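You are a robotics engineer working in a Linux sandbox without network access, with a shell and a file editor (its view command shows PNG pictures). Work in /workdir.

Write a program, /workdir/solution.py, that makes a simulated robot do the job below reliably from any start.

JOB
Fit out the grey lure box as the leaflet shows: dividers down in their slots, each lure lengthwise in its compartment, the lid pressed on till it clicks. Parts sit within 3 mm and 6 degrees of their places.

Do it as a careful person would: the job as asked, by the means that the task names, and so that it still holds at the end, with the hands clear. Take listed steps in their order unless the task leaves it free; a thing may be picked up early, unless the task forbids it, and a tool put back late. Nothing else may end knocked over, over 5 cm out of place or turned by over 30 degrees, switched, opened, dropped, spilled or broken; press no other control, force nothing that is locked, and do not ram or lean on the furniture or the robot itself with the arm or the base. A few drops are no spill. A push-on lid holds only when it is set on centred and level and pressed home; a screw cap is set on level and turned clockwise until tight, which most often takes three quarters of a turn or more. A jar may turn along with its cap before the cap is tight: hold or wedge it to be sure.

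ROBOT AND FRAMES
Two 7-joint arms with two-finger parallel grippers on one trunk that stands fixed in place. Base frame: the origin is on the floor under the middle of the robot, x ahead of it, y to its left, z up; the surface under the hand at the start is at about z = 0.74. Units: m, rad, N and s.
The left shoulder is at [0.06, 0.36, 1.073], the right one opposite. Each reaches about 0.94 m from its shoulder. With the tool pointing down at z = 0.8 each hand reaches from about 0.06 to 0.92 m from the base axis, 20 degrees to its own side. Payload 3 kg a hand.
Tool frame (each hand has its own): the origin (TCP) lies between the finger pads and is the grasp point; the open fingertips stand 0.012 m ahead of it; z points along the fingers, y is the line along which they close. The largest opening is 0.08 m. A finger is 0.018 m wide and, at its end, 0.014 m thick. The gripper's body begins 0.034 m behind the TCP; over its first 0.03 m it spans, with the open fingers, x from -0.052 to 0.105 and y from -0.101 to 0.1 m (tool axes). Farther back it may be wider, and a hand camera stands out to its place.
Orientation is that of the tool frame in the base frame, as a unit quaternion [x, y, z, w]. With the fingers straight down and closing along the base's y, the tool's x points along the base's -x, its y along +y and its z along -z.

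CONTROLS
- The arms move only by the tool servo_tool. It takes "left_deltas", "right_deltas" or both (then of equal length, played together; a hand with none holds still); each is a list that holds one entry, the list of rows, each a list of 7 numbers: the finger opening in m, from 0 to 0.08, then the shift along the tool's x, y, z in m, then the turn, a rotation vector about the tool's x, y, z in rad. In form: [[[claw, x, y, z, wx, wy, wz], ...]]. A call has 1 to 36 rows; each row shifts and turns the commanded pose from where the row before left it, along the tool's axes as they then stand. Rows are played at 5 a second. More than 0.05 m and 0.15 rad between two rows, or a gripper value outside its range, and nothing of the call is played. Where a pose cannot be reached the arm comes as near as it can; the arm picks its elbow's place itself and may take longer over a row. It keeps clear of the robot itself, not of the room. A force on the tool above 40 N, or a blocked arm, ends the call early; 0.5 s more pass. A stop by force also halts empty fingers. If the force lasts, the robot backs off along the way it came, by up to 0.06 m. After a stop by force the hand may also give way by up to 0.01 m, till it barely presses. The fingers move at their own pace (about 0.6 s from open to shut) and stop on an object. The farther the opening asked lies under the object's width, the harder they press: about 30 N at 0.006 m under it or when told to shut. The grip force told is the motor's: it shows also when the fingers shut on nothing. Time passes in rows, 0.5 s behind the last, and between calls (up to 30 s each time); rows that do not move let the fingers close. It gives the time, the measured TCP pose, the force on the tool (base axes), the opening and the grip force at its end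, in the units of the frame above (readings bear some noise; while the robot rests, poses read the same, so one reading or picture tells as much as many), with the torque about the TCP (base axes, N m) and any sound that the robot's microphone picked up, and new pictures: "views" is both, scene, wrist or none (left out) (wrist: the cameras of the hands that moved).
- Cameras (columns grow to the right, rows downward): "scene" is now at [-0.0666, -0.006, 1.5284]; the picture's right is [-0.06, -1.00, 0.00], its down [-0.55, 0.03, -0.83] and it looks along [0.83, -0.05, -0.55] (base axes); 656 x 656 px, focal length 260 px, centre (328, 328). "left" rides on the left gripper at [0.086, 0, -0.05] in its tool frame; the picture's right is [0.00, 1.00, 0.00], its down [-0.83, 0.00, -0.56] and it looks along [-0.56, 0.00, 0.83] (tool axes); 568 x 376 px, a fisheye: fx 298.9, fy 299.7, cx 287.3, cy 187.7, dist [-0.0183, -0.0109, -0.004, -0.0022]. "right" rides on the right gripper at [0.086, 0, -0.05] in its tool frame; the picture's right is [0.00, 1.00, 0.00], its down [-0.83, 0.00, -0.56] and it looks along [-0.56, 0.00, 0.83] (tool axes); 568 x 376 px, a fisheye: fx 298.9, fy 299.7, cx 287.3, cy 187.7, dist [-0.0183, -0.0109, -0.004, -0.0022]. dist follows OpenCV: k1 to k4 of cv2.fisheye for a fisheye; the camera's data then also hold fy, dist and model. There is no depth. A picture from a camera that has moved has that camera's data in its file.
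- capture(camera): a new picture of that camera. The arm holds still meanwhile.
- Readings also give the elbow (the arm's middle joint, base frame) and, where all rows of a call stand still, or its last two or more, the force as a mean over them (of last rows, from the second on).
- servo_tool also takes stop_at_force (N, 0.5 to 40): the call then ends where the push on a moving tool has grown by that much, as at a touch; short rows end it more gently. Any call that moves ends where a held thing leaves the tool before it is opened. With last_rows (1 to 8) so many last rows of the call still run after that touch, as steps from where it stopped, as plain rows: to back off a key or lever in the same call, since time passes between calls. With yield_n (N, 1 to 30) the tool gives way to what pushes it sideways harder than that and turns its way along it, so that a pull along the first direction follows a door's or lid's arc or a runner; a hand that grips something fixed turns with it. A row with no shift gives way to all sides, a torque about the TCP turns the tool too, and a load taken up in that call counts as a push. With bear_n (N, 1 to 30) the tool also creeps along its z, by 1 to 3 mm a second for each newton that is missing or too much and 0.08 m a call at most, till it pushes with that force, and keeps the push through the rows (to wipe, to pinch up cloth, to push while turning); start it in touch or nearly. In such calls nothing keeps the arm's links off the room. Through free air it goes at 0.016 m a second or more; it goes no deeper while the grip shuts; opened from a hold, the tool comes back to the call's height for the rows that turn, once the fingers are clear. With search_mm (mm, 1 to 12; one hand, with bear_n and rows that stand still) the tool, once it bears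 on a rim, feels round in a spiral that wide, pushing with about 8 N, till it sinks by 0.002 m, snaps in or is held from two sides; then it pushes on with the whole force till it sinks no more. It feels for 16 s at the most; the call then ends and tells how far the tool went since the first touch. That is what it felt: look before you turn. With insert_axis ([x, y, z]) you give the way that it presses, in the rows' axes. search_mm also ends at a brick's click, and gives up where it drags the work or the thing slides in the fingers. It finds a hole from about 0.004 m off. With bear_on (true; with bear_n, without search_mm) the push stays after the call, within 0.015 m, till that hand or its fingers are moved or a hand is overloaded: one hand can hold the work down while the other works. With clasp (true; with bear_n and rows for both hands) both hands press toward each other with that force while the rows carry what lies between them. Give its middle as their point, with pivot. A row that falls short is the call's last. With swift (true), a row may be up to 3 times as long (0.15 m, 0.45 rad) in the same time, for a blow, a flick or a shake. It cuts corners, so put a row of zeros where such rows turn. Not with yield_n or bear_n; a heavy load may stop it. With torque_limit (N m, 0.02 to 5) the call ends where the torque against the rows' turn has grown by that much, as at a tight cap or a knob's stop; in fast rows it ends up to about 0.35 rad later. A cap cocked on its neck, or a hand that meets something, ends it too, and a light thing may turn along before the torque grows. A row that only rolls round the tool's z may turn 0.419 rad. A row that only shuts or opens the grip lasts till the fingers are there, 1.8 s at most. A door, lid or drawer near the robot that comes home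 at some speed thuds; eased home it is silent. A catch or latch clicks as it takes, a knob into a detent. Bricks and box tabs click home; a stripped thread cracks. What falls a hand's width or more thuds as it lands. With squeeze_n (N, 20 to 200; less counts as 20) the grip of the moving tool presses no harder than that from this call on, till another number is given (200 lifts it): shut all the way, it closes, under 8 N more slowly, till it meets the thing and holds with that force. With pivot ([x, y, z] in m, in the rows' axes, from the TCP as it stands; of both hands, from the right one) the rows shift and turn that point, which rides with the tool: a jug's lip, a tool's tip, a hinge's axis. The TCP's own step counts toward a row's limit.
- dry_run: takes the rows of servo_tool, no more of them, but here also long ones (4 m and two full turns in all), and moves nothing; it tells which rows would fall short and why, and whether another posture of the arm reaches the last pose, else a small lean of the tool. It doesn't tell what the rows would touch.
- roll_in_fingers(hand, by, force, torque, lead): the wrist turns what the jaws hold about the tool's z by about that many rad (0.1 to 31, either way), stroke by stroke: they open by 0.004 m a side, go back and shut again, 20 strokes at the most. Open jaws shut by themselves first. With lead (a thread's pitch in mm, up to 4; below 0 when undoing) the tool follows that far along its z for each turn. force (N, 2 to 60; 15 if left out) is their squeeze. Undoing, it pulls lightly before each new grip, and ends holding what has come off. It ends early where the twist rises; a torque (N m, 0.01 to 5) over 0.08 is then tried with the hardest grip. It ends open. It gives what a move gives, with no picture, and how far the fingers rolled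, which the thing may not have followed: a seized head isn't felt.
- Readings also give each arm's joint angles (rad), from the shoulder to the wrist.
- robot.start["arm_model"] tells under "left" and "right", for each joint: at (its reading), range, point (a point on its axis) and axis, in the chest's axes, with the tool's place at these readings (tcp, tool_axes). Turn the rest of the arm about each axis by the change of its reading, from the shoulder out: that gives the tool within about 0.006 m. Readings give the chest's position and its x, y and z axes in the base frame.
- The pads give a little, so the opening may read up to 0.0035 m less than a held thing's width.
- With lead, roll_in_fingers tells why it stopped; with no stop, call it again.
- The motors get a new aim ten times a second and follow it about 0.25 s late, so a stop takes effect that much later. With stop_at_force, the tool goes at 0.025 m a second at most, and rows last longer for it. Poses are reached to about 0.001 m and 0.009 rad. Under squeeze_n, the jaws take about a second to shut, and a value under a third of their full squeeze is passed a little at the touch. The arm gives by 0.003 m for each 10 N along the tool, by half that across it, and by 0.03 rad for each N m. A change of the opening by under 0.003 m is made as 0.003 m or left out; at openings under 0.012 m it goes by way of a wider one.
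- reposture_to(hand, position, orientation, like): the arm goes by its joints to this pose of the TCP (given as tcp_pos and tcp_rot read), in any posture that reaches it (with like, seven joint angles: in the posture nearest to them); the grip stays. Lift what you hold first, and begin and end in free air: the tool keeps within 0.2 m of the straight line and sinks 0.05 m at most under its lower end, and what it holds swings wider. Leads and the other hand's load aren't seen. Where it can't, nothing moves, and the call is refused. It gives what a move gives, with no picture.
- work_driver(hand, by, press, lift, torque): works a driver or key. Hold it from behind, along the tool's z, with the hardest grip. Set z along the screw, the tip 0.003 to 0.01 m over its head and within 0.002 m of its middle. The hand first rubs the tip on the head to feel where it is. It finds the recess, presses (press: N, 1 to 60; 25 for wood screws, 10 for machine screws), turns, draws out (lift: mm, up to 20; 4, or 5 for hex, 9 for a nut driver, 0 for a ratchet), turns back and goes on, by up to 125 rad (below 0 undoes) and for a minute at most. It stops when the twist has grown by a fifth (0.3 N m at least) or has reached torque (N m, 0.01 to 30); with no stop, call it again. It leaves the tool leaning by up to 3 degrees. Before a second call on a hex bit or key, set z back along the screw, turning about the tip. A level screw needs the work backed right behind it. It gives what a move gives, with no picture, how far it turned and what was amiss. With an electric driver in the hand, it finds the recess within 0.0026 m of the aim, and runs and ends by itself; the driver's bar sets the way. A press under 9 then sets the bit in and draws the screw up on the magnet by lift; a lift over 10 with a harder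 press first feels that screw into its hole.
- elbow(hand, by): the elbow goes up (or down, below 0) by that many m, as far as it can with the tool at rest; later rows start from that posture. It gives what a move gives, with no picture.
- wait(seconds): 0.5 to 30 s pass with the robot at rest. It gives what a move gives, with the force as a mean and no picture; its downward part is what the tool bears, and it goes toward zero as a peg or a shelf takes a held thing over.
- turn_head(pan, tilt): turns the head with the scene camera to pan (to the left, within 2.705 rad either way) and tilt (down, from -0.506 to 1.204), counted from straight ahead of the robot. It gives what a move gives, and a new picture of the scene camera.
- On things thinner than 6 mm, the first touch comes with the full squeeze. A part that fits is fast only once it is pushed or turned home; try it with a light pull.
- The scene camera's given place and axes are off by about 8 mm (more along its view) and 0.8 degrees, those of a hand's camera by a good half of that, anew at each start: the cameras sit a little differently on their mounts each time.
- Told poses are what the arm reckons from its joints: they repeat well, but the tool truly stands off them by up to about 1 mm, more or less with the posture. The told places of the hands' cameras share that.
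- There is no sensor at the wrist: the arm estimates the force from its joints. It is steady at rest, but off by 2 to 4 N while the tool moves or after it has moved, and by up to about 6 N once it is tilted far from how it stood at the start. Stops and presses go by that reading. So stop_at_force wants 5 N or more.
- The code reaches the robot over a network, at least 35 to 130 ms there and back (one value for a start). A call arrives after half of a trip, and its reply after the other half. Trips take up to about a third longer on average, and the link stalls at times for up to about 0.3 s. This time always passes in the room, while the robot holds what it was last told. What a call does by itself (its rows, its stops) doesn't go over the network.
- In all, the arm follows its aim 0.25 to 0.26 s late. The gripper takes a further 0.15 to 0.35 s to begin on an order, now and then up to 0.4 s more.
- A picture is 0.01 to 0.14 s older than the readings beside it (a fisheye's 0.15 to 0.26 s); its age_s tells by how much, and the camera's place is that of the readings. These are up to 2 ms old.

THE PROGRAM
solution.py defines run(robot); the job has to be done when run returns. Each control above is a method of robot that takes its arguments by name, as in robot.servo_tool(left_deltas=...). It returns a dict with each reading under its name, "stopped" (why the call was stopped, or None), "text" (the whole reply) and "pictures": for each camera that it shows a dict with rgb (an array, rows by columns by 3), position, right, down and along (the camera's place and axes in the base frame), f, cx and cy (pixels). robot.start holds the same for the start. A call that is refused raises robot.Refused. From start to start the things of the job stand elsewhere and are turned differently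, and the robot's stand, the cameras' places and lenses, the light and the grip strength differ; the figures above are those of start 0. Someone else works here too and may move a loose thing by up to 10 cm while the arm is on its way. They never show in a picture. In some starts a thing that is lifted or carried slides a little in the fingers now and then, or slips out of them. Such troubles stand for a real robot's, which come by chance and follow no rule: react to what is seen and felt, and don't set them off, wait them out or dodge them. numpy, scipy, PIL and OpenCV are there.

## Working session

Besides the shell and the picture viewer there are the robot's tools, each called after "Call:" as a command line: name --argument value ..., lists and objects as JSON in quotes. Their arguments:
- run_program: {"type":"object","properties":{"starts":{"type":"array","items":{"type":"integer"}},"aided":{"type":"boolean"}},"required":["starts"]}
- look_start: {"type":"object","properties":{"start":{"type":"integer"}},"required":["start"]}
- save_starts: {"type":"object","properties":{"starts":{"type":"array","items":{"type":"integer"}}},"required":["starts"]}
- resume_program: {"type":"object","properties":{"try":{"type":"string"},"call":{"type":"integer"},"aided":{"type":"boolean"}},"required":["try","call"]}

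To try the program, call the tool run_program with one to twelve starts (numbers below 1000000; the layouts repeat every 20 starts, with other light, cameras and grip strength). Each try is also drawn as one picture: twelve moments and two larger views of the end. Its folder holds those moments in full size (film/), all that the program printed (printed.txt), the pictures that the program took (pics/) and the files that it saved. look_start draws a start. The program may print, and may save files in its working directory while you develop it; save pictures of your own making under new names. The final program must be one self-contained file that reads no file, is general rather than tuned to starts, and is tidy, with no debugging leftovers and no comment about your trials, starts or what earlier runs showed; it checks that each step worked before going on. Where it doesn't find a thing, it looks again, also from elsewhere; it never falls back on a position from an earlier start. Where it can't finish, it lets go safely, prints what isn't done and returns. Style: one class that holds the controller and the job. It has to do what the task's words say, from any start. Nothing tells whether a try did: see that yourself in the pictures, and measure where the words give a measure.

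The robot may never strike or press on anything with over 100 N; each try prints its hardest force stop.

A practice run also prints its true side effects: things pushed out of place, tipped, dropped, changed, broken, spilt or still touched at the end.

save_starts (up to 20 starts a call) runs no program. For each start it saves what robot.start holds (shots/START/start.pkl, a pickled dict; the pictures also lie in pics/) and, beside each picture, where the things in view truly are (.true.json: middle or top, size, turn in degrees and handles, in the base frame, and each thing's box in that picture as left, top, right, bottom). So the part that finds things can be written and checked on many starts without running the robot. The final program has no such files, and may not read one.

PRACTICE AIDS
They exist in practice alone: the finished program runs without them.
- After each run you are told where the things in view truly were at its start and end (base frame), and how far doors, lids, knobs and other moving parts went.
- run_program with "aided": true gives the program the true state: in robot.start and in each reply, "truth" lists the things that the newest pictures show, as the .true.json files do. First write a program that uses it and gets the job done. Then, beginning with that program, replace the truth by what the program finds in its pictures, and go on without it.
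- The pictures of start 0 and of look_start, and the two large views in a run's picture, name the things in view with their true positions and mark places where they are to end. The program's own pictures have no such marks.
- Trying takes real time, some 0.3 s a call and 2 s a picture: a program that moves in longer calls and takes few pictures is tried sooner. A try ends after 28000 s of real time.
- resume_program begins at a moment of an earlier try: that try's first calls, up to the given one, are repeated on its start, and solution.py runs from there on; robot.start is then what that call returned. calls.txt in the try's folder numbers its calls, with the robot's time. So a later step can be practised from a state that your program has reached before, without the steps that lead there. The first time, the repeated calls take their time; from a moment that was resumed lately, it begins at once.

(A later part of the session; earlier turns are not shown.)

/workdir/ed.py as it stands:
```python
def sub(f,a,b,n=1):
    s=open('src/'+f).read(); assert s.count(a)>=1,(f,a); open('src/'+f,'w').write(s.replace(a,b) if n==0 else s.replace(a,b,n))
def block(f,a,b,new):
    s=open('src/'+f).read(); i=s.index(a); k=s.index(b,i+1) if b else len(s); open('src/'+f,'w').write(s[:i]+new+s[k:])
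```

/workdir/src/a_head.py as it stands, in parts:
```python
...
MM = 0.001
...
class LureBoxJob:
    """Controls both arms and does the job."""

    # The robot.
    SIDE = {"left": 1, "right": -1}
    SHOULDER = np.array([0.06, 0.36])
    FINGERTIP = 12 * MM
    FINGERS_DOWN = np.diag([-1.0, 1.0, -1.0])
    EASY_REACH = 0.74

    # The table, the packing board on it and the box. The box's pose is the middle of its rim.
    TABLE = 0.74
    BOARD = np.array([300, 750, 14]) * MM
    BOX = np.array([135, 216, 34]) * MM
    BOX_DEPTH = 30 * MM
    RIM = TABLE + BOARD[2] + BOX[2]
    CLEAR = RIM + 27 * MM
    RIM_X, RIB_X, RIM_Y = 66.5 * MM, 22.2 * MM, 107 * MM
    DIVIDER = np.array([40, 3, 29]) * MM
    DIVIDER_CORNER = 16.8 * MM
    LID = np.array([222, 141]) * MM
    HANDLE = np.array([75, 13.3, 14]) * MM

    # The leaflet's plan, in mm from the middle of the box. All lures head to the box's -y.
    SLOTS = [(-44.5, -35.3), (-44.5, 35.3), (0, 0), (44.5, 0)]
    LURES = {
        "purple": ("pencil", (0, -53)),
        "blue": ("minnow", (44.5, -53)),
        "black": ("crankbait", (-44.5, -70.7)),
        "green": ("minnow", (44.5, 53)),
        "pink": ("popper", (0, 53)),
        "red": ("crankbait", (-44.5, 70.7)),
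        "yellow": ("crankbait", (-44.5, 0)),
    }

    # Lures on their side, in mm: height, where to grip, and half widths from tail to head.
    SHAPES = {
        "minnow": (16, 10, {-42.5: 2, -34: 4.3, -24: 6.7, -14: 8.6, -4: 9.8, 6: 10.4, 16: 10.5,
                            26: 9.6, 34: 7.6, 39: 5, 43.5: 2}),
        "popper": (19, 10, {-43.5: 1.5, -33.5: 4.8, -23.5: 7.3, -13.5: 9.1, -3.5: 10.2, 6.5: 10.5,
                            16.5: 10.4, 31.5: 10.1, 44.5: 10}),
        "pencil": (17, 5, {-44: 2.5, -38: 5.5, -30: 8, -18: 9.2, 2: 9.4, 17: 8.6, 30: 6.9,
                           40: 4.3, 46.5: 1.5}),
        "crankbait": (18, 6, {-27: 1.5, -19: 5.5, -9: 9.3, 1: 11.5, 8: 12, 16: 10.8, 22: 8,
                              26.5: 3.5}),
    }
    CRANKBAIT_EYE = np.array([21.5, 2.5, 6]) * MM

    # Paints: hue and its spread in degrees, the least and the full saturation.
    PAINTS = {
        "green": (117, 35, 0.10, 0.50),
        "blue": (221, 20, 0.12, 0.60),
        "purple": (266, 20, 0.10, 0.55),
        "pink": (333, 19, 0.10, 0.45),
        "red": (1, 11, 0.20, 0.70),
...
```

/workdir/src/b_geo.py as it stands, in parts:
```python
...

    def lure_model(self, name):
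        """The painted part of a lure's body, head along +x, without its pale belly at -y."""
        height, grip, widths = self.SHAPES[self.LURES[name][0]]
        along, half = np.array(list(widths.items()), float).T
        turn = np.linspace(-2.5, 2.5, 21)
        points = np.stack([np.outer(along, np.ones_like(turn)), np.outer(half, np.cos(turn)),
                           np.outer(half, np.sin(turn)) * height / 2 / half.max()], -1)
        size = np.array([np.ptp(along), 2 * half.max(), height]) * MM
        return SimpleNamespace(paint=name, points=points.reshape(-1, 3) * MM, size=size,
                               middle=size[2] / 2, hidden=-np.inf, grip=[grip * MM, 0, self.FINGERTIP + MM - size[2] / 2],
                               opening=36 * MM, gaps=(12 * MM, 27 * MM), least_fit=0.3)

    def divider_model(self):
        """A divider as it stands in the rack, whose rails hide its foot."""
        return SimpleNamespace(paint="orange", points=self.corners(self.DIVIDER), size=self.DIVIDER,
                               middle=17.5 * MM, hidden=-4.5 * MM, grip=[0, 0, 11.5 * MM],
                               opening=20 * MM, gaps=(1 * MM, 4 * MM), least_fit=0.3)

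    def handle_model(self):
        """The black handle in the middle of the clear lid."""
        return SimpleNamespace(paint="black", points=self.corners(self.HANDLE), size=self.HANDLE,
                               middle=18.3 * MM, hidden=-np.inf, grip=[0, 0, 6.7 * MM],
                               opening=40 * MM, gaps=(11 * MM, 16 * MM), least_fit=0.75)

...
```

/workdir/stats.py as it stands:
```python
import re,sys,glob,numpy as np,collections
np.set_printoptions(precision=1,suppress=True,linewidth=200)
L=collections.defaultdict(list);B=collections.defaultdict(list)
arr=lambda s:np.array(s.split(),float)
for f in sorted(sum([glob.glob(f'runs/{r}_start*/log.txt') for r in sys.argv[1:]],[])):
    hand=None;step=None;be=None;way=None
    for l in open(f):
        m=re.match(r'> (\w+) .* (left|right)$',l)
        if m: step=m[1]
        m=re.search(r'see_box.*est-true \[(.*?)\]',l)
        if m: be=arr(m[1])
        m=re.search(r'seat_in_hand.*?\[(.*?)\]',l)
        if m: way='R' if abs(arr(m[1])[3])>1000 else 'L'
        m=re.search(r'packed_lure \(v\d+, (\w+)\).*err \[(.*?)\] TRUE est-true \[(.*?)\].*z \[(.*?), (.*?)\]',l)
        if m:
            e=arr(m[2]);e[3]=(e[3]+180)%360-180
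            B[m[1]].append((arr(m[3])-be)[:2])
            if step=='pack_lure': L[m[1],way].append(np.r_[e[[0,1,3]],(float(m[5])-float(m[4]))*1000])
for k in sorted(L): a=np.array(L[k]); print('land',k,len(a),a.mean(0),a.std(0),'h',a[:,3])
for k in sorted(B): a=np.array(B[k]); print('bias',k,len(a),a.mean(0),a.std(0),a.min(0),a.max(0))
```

```bash
cd /workdir && cp -r src src_ctx4 && cat > p1.py <<'E'
from ed import *
# ---- head
sub('a_head.py','''    SHOULDER = np.array([0.06, 0.36])
''','''    SHOULDERS = {"left": np.array([0.06, 0.36, 1.073]), "right": np.array([0.06, -0.36, 1.073])}
    ARM, ARM_OFFSET, WRIST = 0.695, 0.088, 0.207
    EASY_REACH, FULL_REACH = 0.74, 0.79
''')
sub('a_head.py','''    EASY_REACH = 0.74
''','')
sub('a_head.py','''    LID = np.array([222, 141]) * MM
''','''    LID = np.array([222, 141, 11.3]) * MM
    LID_SKIRT = 7 * MM
''')
block('a_head.py','    # Lures on their side','        "minnow"','''    # Lures on their side, in mm: the height, where to grip, how far they travel headward when
    # they are let fall, and the half widths from tail to head.
    SHAPES = {
''')
block('a_head.py','        "minnow"','    CRANKBAIT_EYE','''        "minnow": (16, 10, 2, {-42.5: 2, -34: 4.3, -24: 6.7, -14: 8.6, -4: 9.8, 6: 10.4, 16: 10.5,
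                               26: 9.6, 34: 7.6, 39: 5, 43.5: 2}),
        "popper": (19, 10, 4, {-43.5: 1.5, -33.5: 4.8, -23.5: 7.3, -13.5: 9.1, -3.5: 10.2,
                               6.5: 10.5, 16.5: 10.4, 31.5: 10.1, 44.5: 10}),
        "pencil": (17, 5, 3, {-44: 2.5, -38: 5.5, -30: 8, -18: 9.2, 2: 9.4, 17: 8.6, 30: 6.9,
                              40: 4.3, 46.5: 1.5}),
        "crankbait": (18, 6, 1.5, {-27: 1.5, -19: 5.5, -9: 9.3, 1: 11.5, 8: 12, 16: 10.8, 22: 8,
                                   26.5: 3.5}),
    }
''')
sub('a_head.py','(16, 10, 2,','(16, 10, 4,')
E
python3 p1.py; python3 stats.py 024 025 026 | cut -c1-200
```

```text
land ('black', 'L') 4 [-0.6 -0.8 -6.  18. ] [ 1.2  5.3 14.1  0. ] h [18. 18. 18. 18.]
land ('black', 'R') 8 [ 0.3  0.7  6.8 18. ] [2.5 3.4 8.1 0. ] h [18. 18. 18. 18. 18. 18. 18. 18.]
land ('blue', 'L') 14 [ 0.2 -4.8  0.3 16. ] [1.7 2.5 3.9 0. ] h [16. 16. 16. 16. 16. 16. 16. 16. 16. 16. 16. 16. 16. 16.]
land ('green', 'L') 6 [-0.6 -6.3 -0.3 16. ] [0.6 1.6 1.5 0. ] h [16. 16. 16. 16. 16. 16.]
land ('green', 'R') 5 [ 0.  -6.6 -2.4 17.6] [3.5 1.2 5.4 3.2] h [16. 16. 16. 16. 24.]
land ('pink', 'L') 6 [ 1.4 -0.7 -0.2 24.8] [1.9 6.8 2.6 9.6] h [19. 19. 28. 19. 19. 45.]
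land ('pink', 'R') 4 [-0.8 -3.6 -1.5 19. ] [1.  2.3 3.  0. ] h [19. 19. 19. 19.]
land ('purple', 'L') 10 [ 0.4 -0.4  1.3 17.2] [2.2 3.1 3.  0.6] h [17. 17. 17. 17. 17. 19. 17. 17. 17. 17.]
land ('purple', 'R') 4 [-0.4  1.2  1.6 17. ] [0.9 1.  2.2 0. ] h [17. 17. 17. 17.]
land ('red', 'L') 4 [-3.  -2.  -0.4 18. ] [1.3 1.8 7.4 0. ] h [18. 18. 18. 18.]
land ('red', 'R') 6 [-0.9 -2.2  1.1 18. ] [3.9 1.1 9.2 0. ] h [18. 18. 18. 18. 18. 18.]
land ('yellow', 'L') 9 [-0.5 -2.7  0.7 18. ] [1.1 1.6 2.3 0. ] h [18. 18. 18. 18. 18. 18. 18. 18. 18.]
bias black 34 [-0.3 -0.5] [2.5 2.2] [-13.9 -10.3] [3.2 2.6]
bias blue 31 [ 0.3 -1.1] [0.3 0.8] [-0.3 -2.2] [0.9 0.3]
bias green 29 [-0.1 -0.1] [0.4 0.4] [-0.6 -0.7] [1.1 0.6]
bias pink 35 [ 1.4 -1.2] [2.5 2.8] [ -0.9 -15.5] [6.4 1. ]
bias purple 32 [-0.1 -1.2] [0.4 1.2] [-0.9 -3.5] [1.  1.2]
bias red 25 [-0.7 -0.2] [0.4 0.8] [-1.7 -2.2] [0.1 1. ]
bias yellow 27 [-0.4 -0.6] [0.3 0.8] [-0.9 -1.7] [0.2 1.1]
```

```bash
cd /workdir && cat > p2.py <<'E'
from ed import *
sub('a_head.py','(18, 6, 1.5, {-27: 1.5, -19: 5.5, -9: 9.3, 1: 11.5, 8: 12, 16: 10.8, 22: 8,\n                                   26.5','(18, 6, 1, {-27: 1.5, -19: 5.5, -9: 9.3, 1: 11.5, 8: 12, 16: 10.8, 22: 8,\n                                 26.5')
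sub('a_head.py','''    # Lures on their side, in mm: the height, where to grip, how far they travel headward when
    # they are let fall, and the half widths from tail to head.''','''    # Lures on their side, in mm: the height, where to grip, how far tailward of its place to let
    # go (a falling lure runs on headward), and the half widths from tail to head.''')
block('b_geo.py','    def lure_model','    def divider_model','''    def lure_model(self, name):
        """The painted part of a lure's body, head along +x, without its pale belly at -y."""
        height, grip, lead, widths = self.SHAPES[self.LURES[name][0]]
        along, half = np.array(list(widths.items()), float).T
        turn = np.linspace(-2.5, 2.5, 21)
        points = np.stack([np.outer(along, np.ones_like(turn)), np.outer(half, np.cos(turn)),
                           np.outer(half, np.sin(turn)) * height / 2 / half.max()], -1)
        size = np.array([np.ptp(along), 2 * half.max(), height]) * MM
        return SimpleNamespace(paint=name, points=points.reshape(-1, 3) * MM, size=size,
                               middle=size[2] / 2, hidden=-np.inf, lead=lead * MM,
                               grip=[grip * MM, 0, self.FINGERTIP + MM - size[2] / 2],
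                               opening=36 * MM, gaps=(12 * MM, 27 * MM),
                               least_fit=0.9 if name == "black" else 0.75)

''')
sub('b_geo.py','gaps=(1 * MM, 4 * MM), least_fit=0.3','gaps=(1 * MM, 4 * MM), least_fit=0.9')
sub('b_geo.py','middle=18.3 * MM, hidden=-np.inf, grip=[0, 0, 6.7 * MM],\n                               opening=40 * MM, gaps=(11 * MM, 16 * MM), least_fit=0.75','middle=self.LID[2] + self.HANDLE[2] / 2, hidden=-np.inf,\n                               grip=[0, 0, 6.7 * MM], opening=40 * MM, gaps=(11 * MM, 16 * MM),\n                               least_fit=1.05, least_share=0.75')
E
python3 p2.py; grep -n "least_fit" src/*.py; grep -h "seat_in_hand.*black, \[" runs/02[456]*/log.txt | head -3; grep -h -A9 "> close_lid" runs/02[456]*/log.txt | cut -c1-200 | head -44
```

```text
src/b_geo.py:55:                               least_fit=0.9 if name == "black" else 0.75)
src/b_geo.py:61:                               opening=20 * MM, gaps=(1 * MM, 4 * MM), least_fit=0.9)
src/b_geo.py:68:                               least_fit=1.05, least_share=0.75)
src/d_pic.py:305:            if share > part.least_fit and contrast > 0.3 and share + contrast > 0.9:
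 - seat_in_hand (v40, black, [   -5.6    -0.5     3.7 -3141.6]) = ([   -7.9     1.1     3.7 -3141.6], 0.476) TRUE est-true [-1.4  2.2  0. ] rel.box [ 109. -195.] yaw -164.0 tilt 90 z [0.754, 0.772]
 - seat_in_hand (v41, black, [   -7.9     1.1     3.7 -3141.6]) = ([   -7.8    -1.7     3.7 -3141.6], 0.3876) TRUE est-true [ 0.9  1.3 -0.6] rel.box [-45. -69.] yaw -165.0 tilt 90 z [0.802, 0.821]
 - seat_in_hand (v83, black, [-0.1 -0.   6.8  0. ]) = ([-0.5 -0.1  6.8  0. ], 0.7621) TRUE est-true [-0.4  0.4  5.3] rel.box [  0. 273.] yaw 61.0 tilt 0 z [0.754, 0.78]
> close_lid () t 416.9 right
 - find (lid) = [ -0.4 272.  772.3  61.5] 
 - pick_up (lid, [ -0.4 272.  772.3  61.5]) = [  0.3 272.9 772.3  61.2] gap 0.0137
 - seat_in_hand (v83, black, [-0.1 -0.   6.8  0. ]) = ([-0.5 -0.1  6.8  0. ], 0.7621) TRUE est-true [-0.4  0.4  5.3] rel.box [  0. 273.] yaw 61.0 tilt 0 z [0.754, 0.78]
 - see_box (v84) = None [625.3 -49.6 789.4] yaw 0.06 TRUE est-true [0.3 0.4 1.4] rel.box 
 - seat_in_hand (v84, black, [-0.5 -0.1  6.8  0. ]) = ([-0.6 -0.   6.8  0. ], 0.7168) TRUE est-true [0.7 0.2 4.6] rel.box [-2. 45.] yaw 90.0 tilt 0 z [0.825, 0.852]
 - lower (0.7995, 6, 0.003) = True at [  0.4   0.5 807.5 -90.    0.1  -0.1] F [-0.4, -0.5, -1.2] 
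  * play stopped in row 9 (left hand): the force on the tool changed by as much as was asked; the commanded pose now lies on the row's line, as far along as the tool got ['heard: snap'] [  0.    0.3 8
 - lower (0.7875, 25, 0.002) = True at [  0.    0.3 806.3 -90.    0.    0. ] F [-2.2, 0.6, 1.0] ['heard: snap']
< close_lid  = True 
--
> close_lid () t 413.9 left
 - find (lid) = [-20.4 344.9 772.3 104.1] 
 - pick_up (lid, [-20.4 344.9 772.3 104.1]) = [-20.2 345.1 772.3 104. ] gap 0.0138
 - seat_in_hand (v85, black, [ 0.2 -0.7  6.7  0. ]) = ([-0.4  0.   6.7  0. ], 0.7776) TRUE est-true [ 0.7 -0.1  5.3] rel.box [-20. 345.] yaw 104.0 tilt 0 z [0.754, 0.78]
 - see_box (v86) = None [625.1 149.8 789.4] yaw -0.05 TRUE est-true [ 0.1 -0.2  1.4] rel.b
 - seat_in_hand (v86, black, [-0.4  0.   6.7  0. ]) = ([-0.6 -0.   6.7  0. ], 0.8436) TRUE est-true [ 0.4 -0.2  5.6] rel.box [-1. 45.] yaw 90.0 tilt 0 z [0.824, 0.852]
 - lower (0.7994, 6, 0.003) = True at [  0.4   0.3 807.3 -89.8  -0.1  -0.1] F [1.6, -0.1, -1.2] 
  * play stopped in row 7 (left hand): the force on the tool changed by as much as was asked; the commanded pose now lies on the row's line, as far along as the tool got ['heard: snap'] [  0.    0.5 8
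 - lower (0.7874, 25, 0.002) = True at [  0.    0.5 806.1 -89.8  -0.1  -0.1] F [-0.8, 1.2, -0.7] ['heard: snap']
< close_lid  = True 
--
> close_lid () t 364.3 left
 - find (lid) = [-17.7 231.6 772.3  -8.8] 
 - pick_up (lid, [-17.7 231.6 772.3  -8.8]) = [-17.9 231.9 772.3  -8.8] gap 0.0138
 - seat_in_hand (v79, black, [-0.4 -0.1  6.4  0. ]) = ([-0.8 -0.   6.4  0. ], 0.8281) TRUE est-true [0.8 0.1 5.3] rel.box [-18. 231.] yaw 171.0 tilt 0 z [0.754, 0.78]
 - see_box (v80) = None [424.3  99.6 789.4] yaw 0.26 TRUE est-true [ 0.3 -0.4  1.4] rel.b
 - seat_in_hand (v80, black, [-0.8 -0.   6.4  0. ]) = ([-0.8 -0.   6.4  0. ], 0.7442) TRUE est-true [ 0.7 -0.7  5.8] rel.box [ 0. 44.] yaw 91.0 tilt 1 z [0.824, 0.853]
 - lower (0.7991, 6, 0.003) = True at [  0.2   0.2 807.2 -89.7   0.2  -0.1] F [0.0, 0.1, 0.3] 
  * play stopped in row 7 (left hand): the force on the tool changed by as much as was asked; the commanded pose now lies on the row's line, as far along as the tool got ['heard: snap'] [ -0.1   0.5 8
 - lower (0.7871, 25, 0.002) = True at [ -0.1   0.5 805.6 -89.6   0.1  -0.2] F [-1.1, 1.7, 0.1] ['heard: snap']
< close_lid  = True 
--
> close_lid () t 401.0 left
 - find (lid) = [-14.2 320.2 772.3 -86.5] 
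 - pick_up (lid, [-14.2 320.2 772.3 -86.5]) = [-14.1 320.6 772.3 -86.6] gap 0.0137
 - seat_in_hand (v94, black, [-0.1  0.   6.   0. ]) = ([-0.6 -0.   6.   0. ], 0.8523) TRUE est-true [-0.2 -0.2  5.3] rel.box [-14. 321.] yaw -87.0 tilt 0 z [0.754, 0.78]
 - see_box (v95) = None [475.1   1.9 788.9] yaw 0.31 TRUE est-true [ 0.1 -0.1  0.9] rel.b
 - seat_in_hand (v95, black, [-0.6 -0.   6.   0. ]) = ([-0.5 -0.   6.   0. ], 0.7935) TRUE est-true [0.2 0.1 4.9] rel.box [ 1. 45.] yaw -89.0 tilt 0 z [0.825, 0.853]
 - lower (0.7982, 6, 0.003) = True at [  0.1   0.3 806.6 -89.7   0.5   0. ] F [0.0, 0.0, 0.7] 
  * play stopped in row 7 (left hand): the force on the tool changed by as much as was asked; the commanded pose now lies on the row's line, as far along as the tool got ['heard: snap'] [  0.    0.4 8
 - lower (0.7862, 25, 0.002) = True at [  0.    0.4 805.5 -89.7   0.5   0. ] F [0.6, -0.4, 0.9] ['heard: snap']
< close_lid  = True 
--
```

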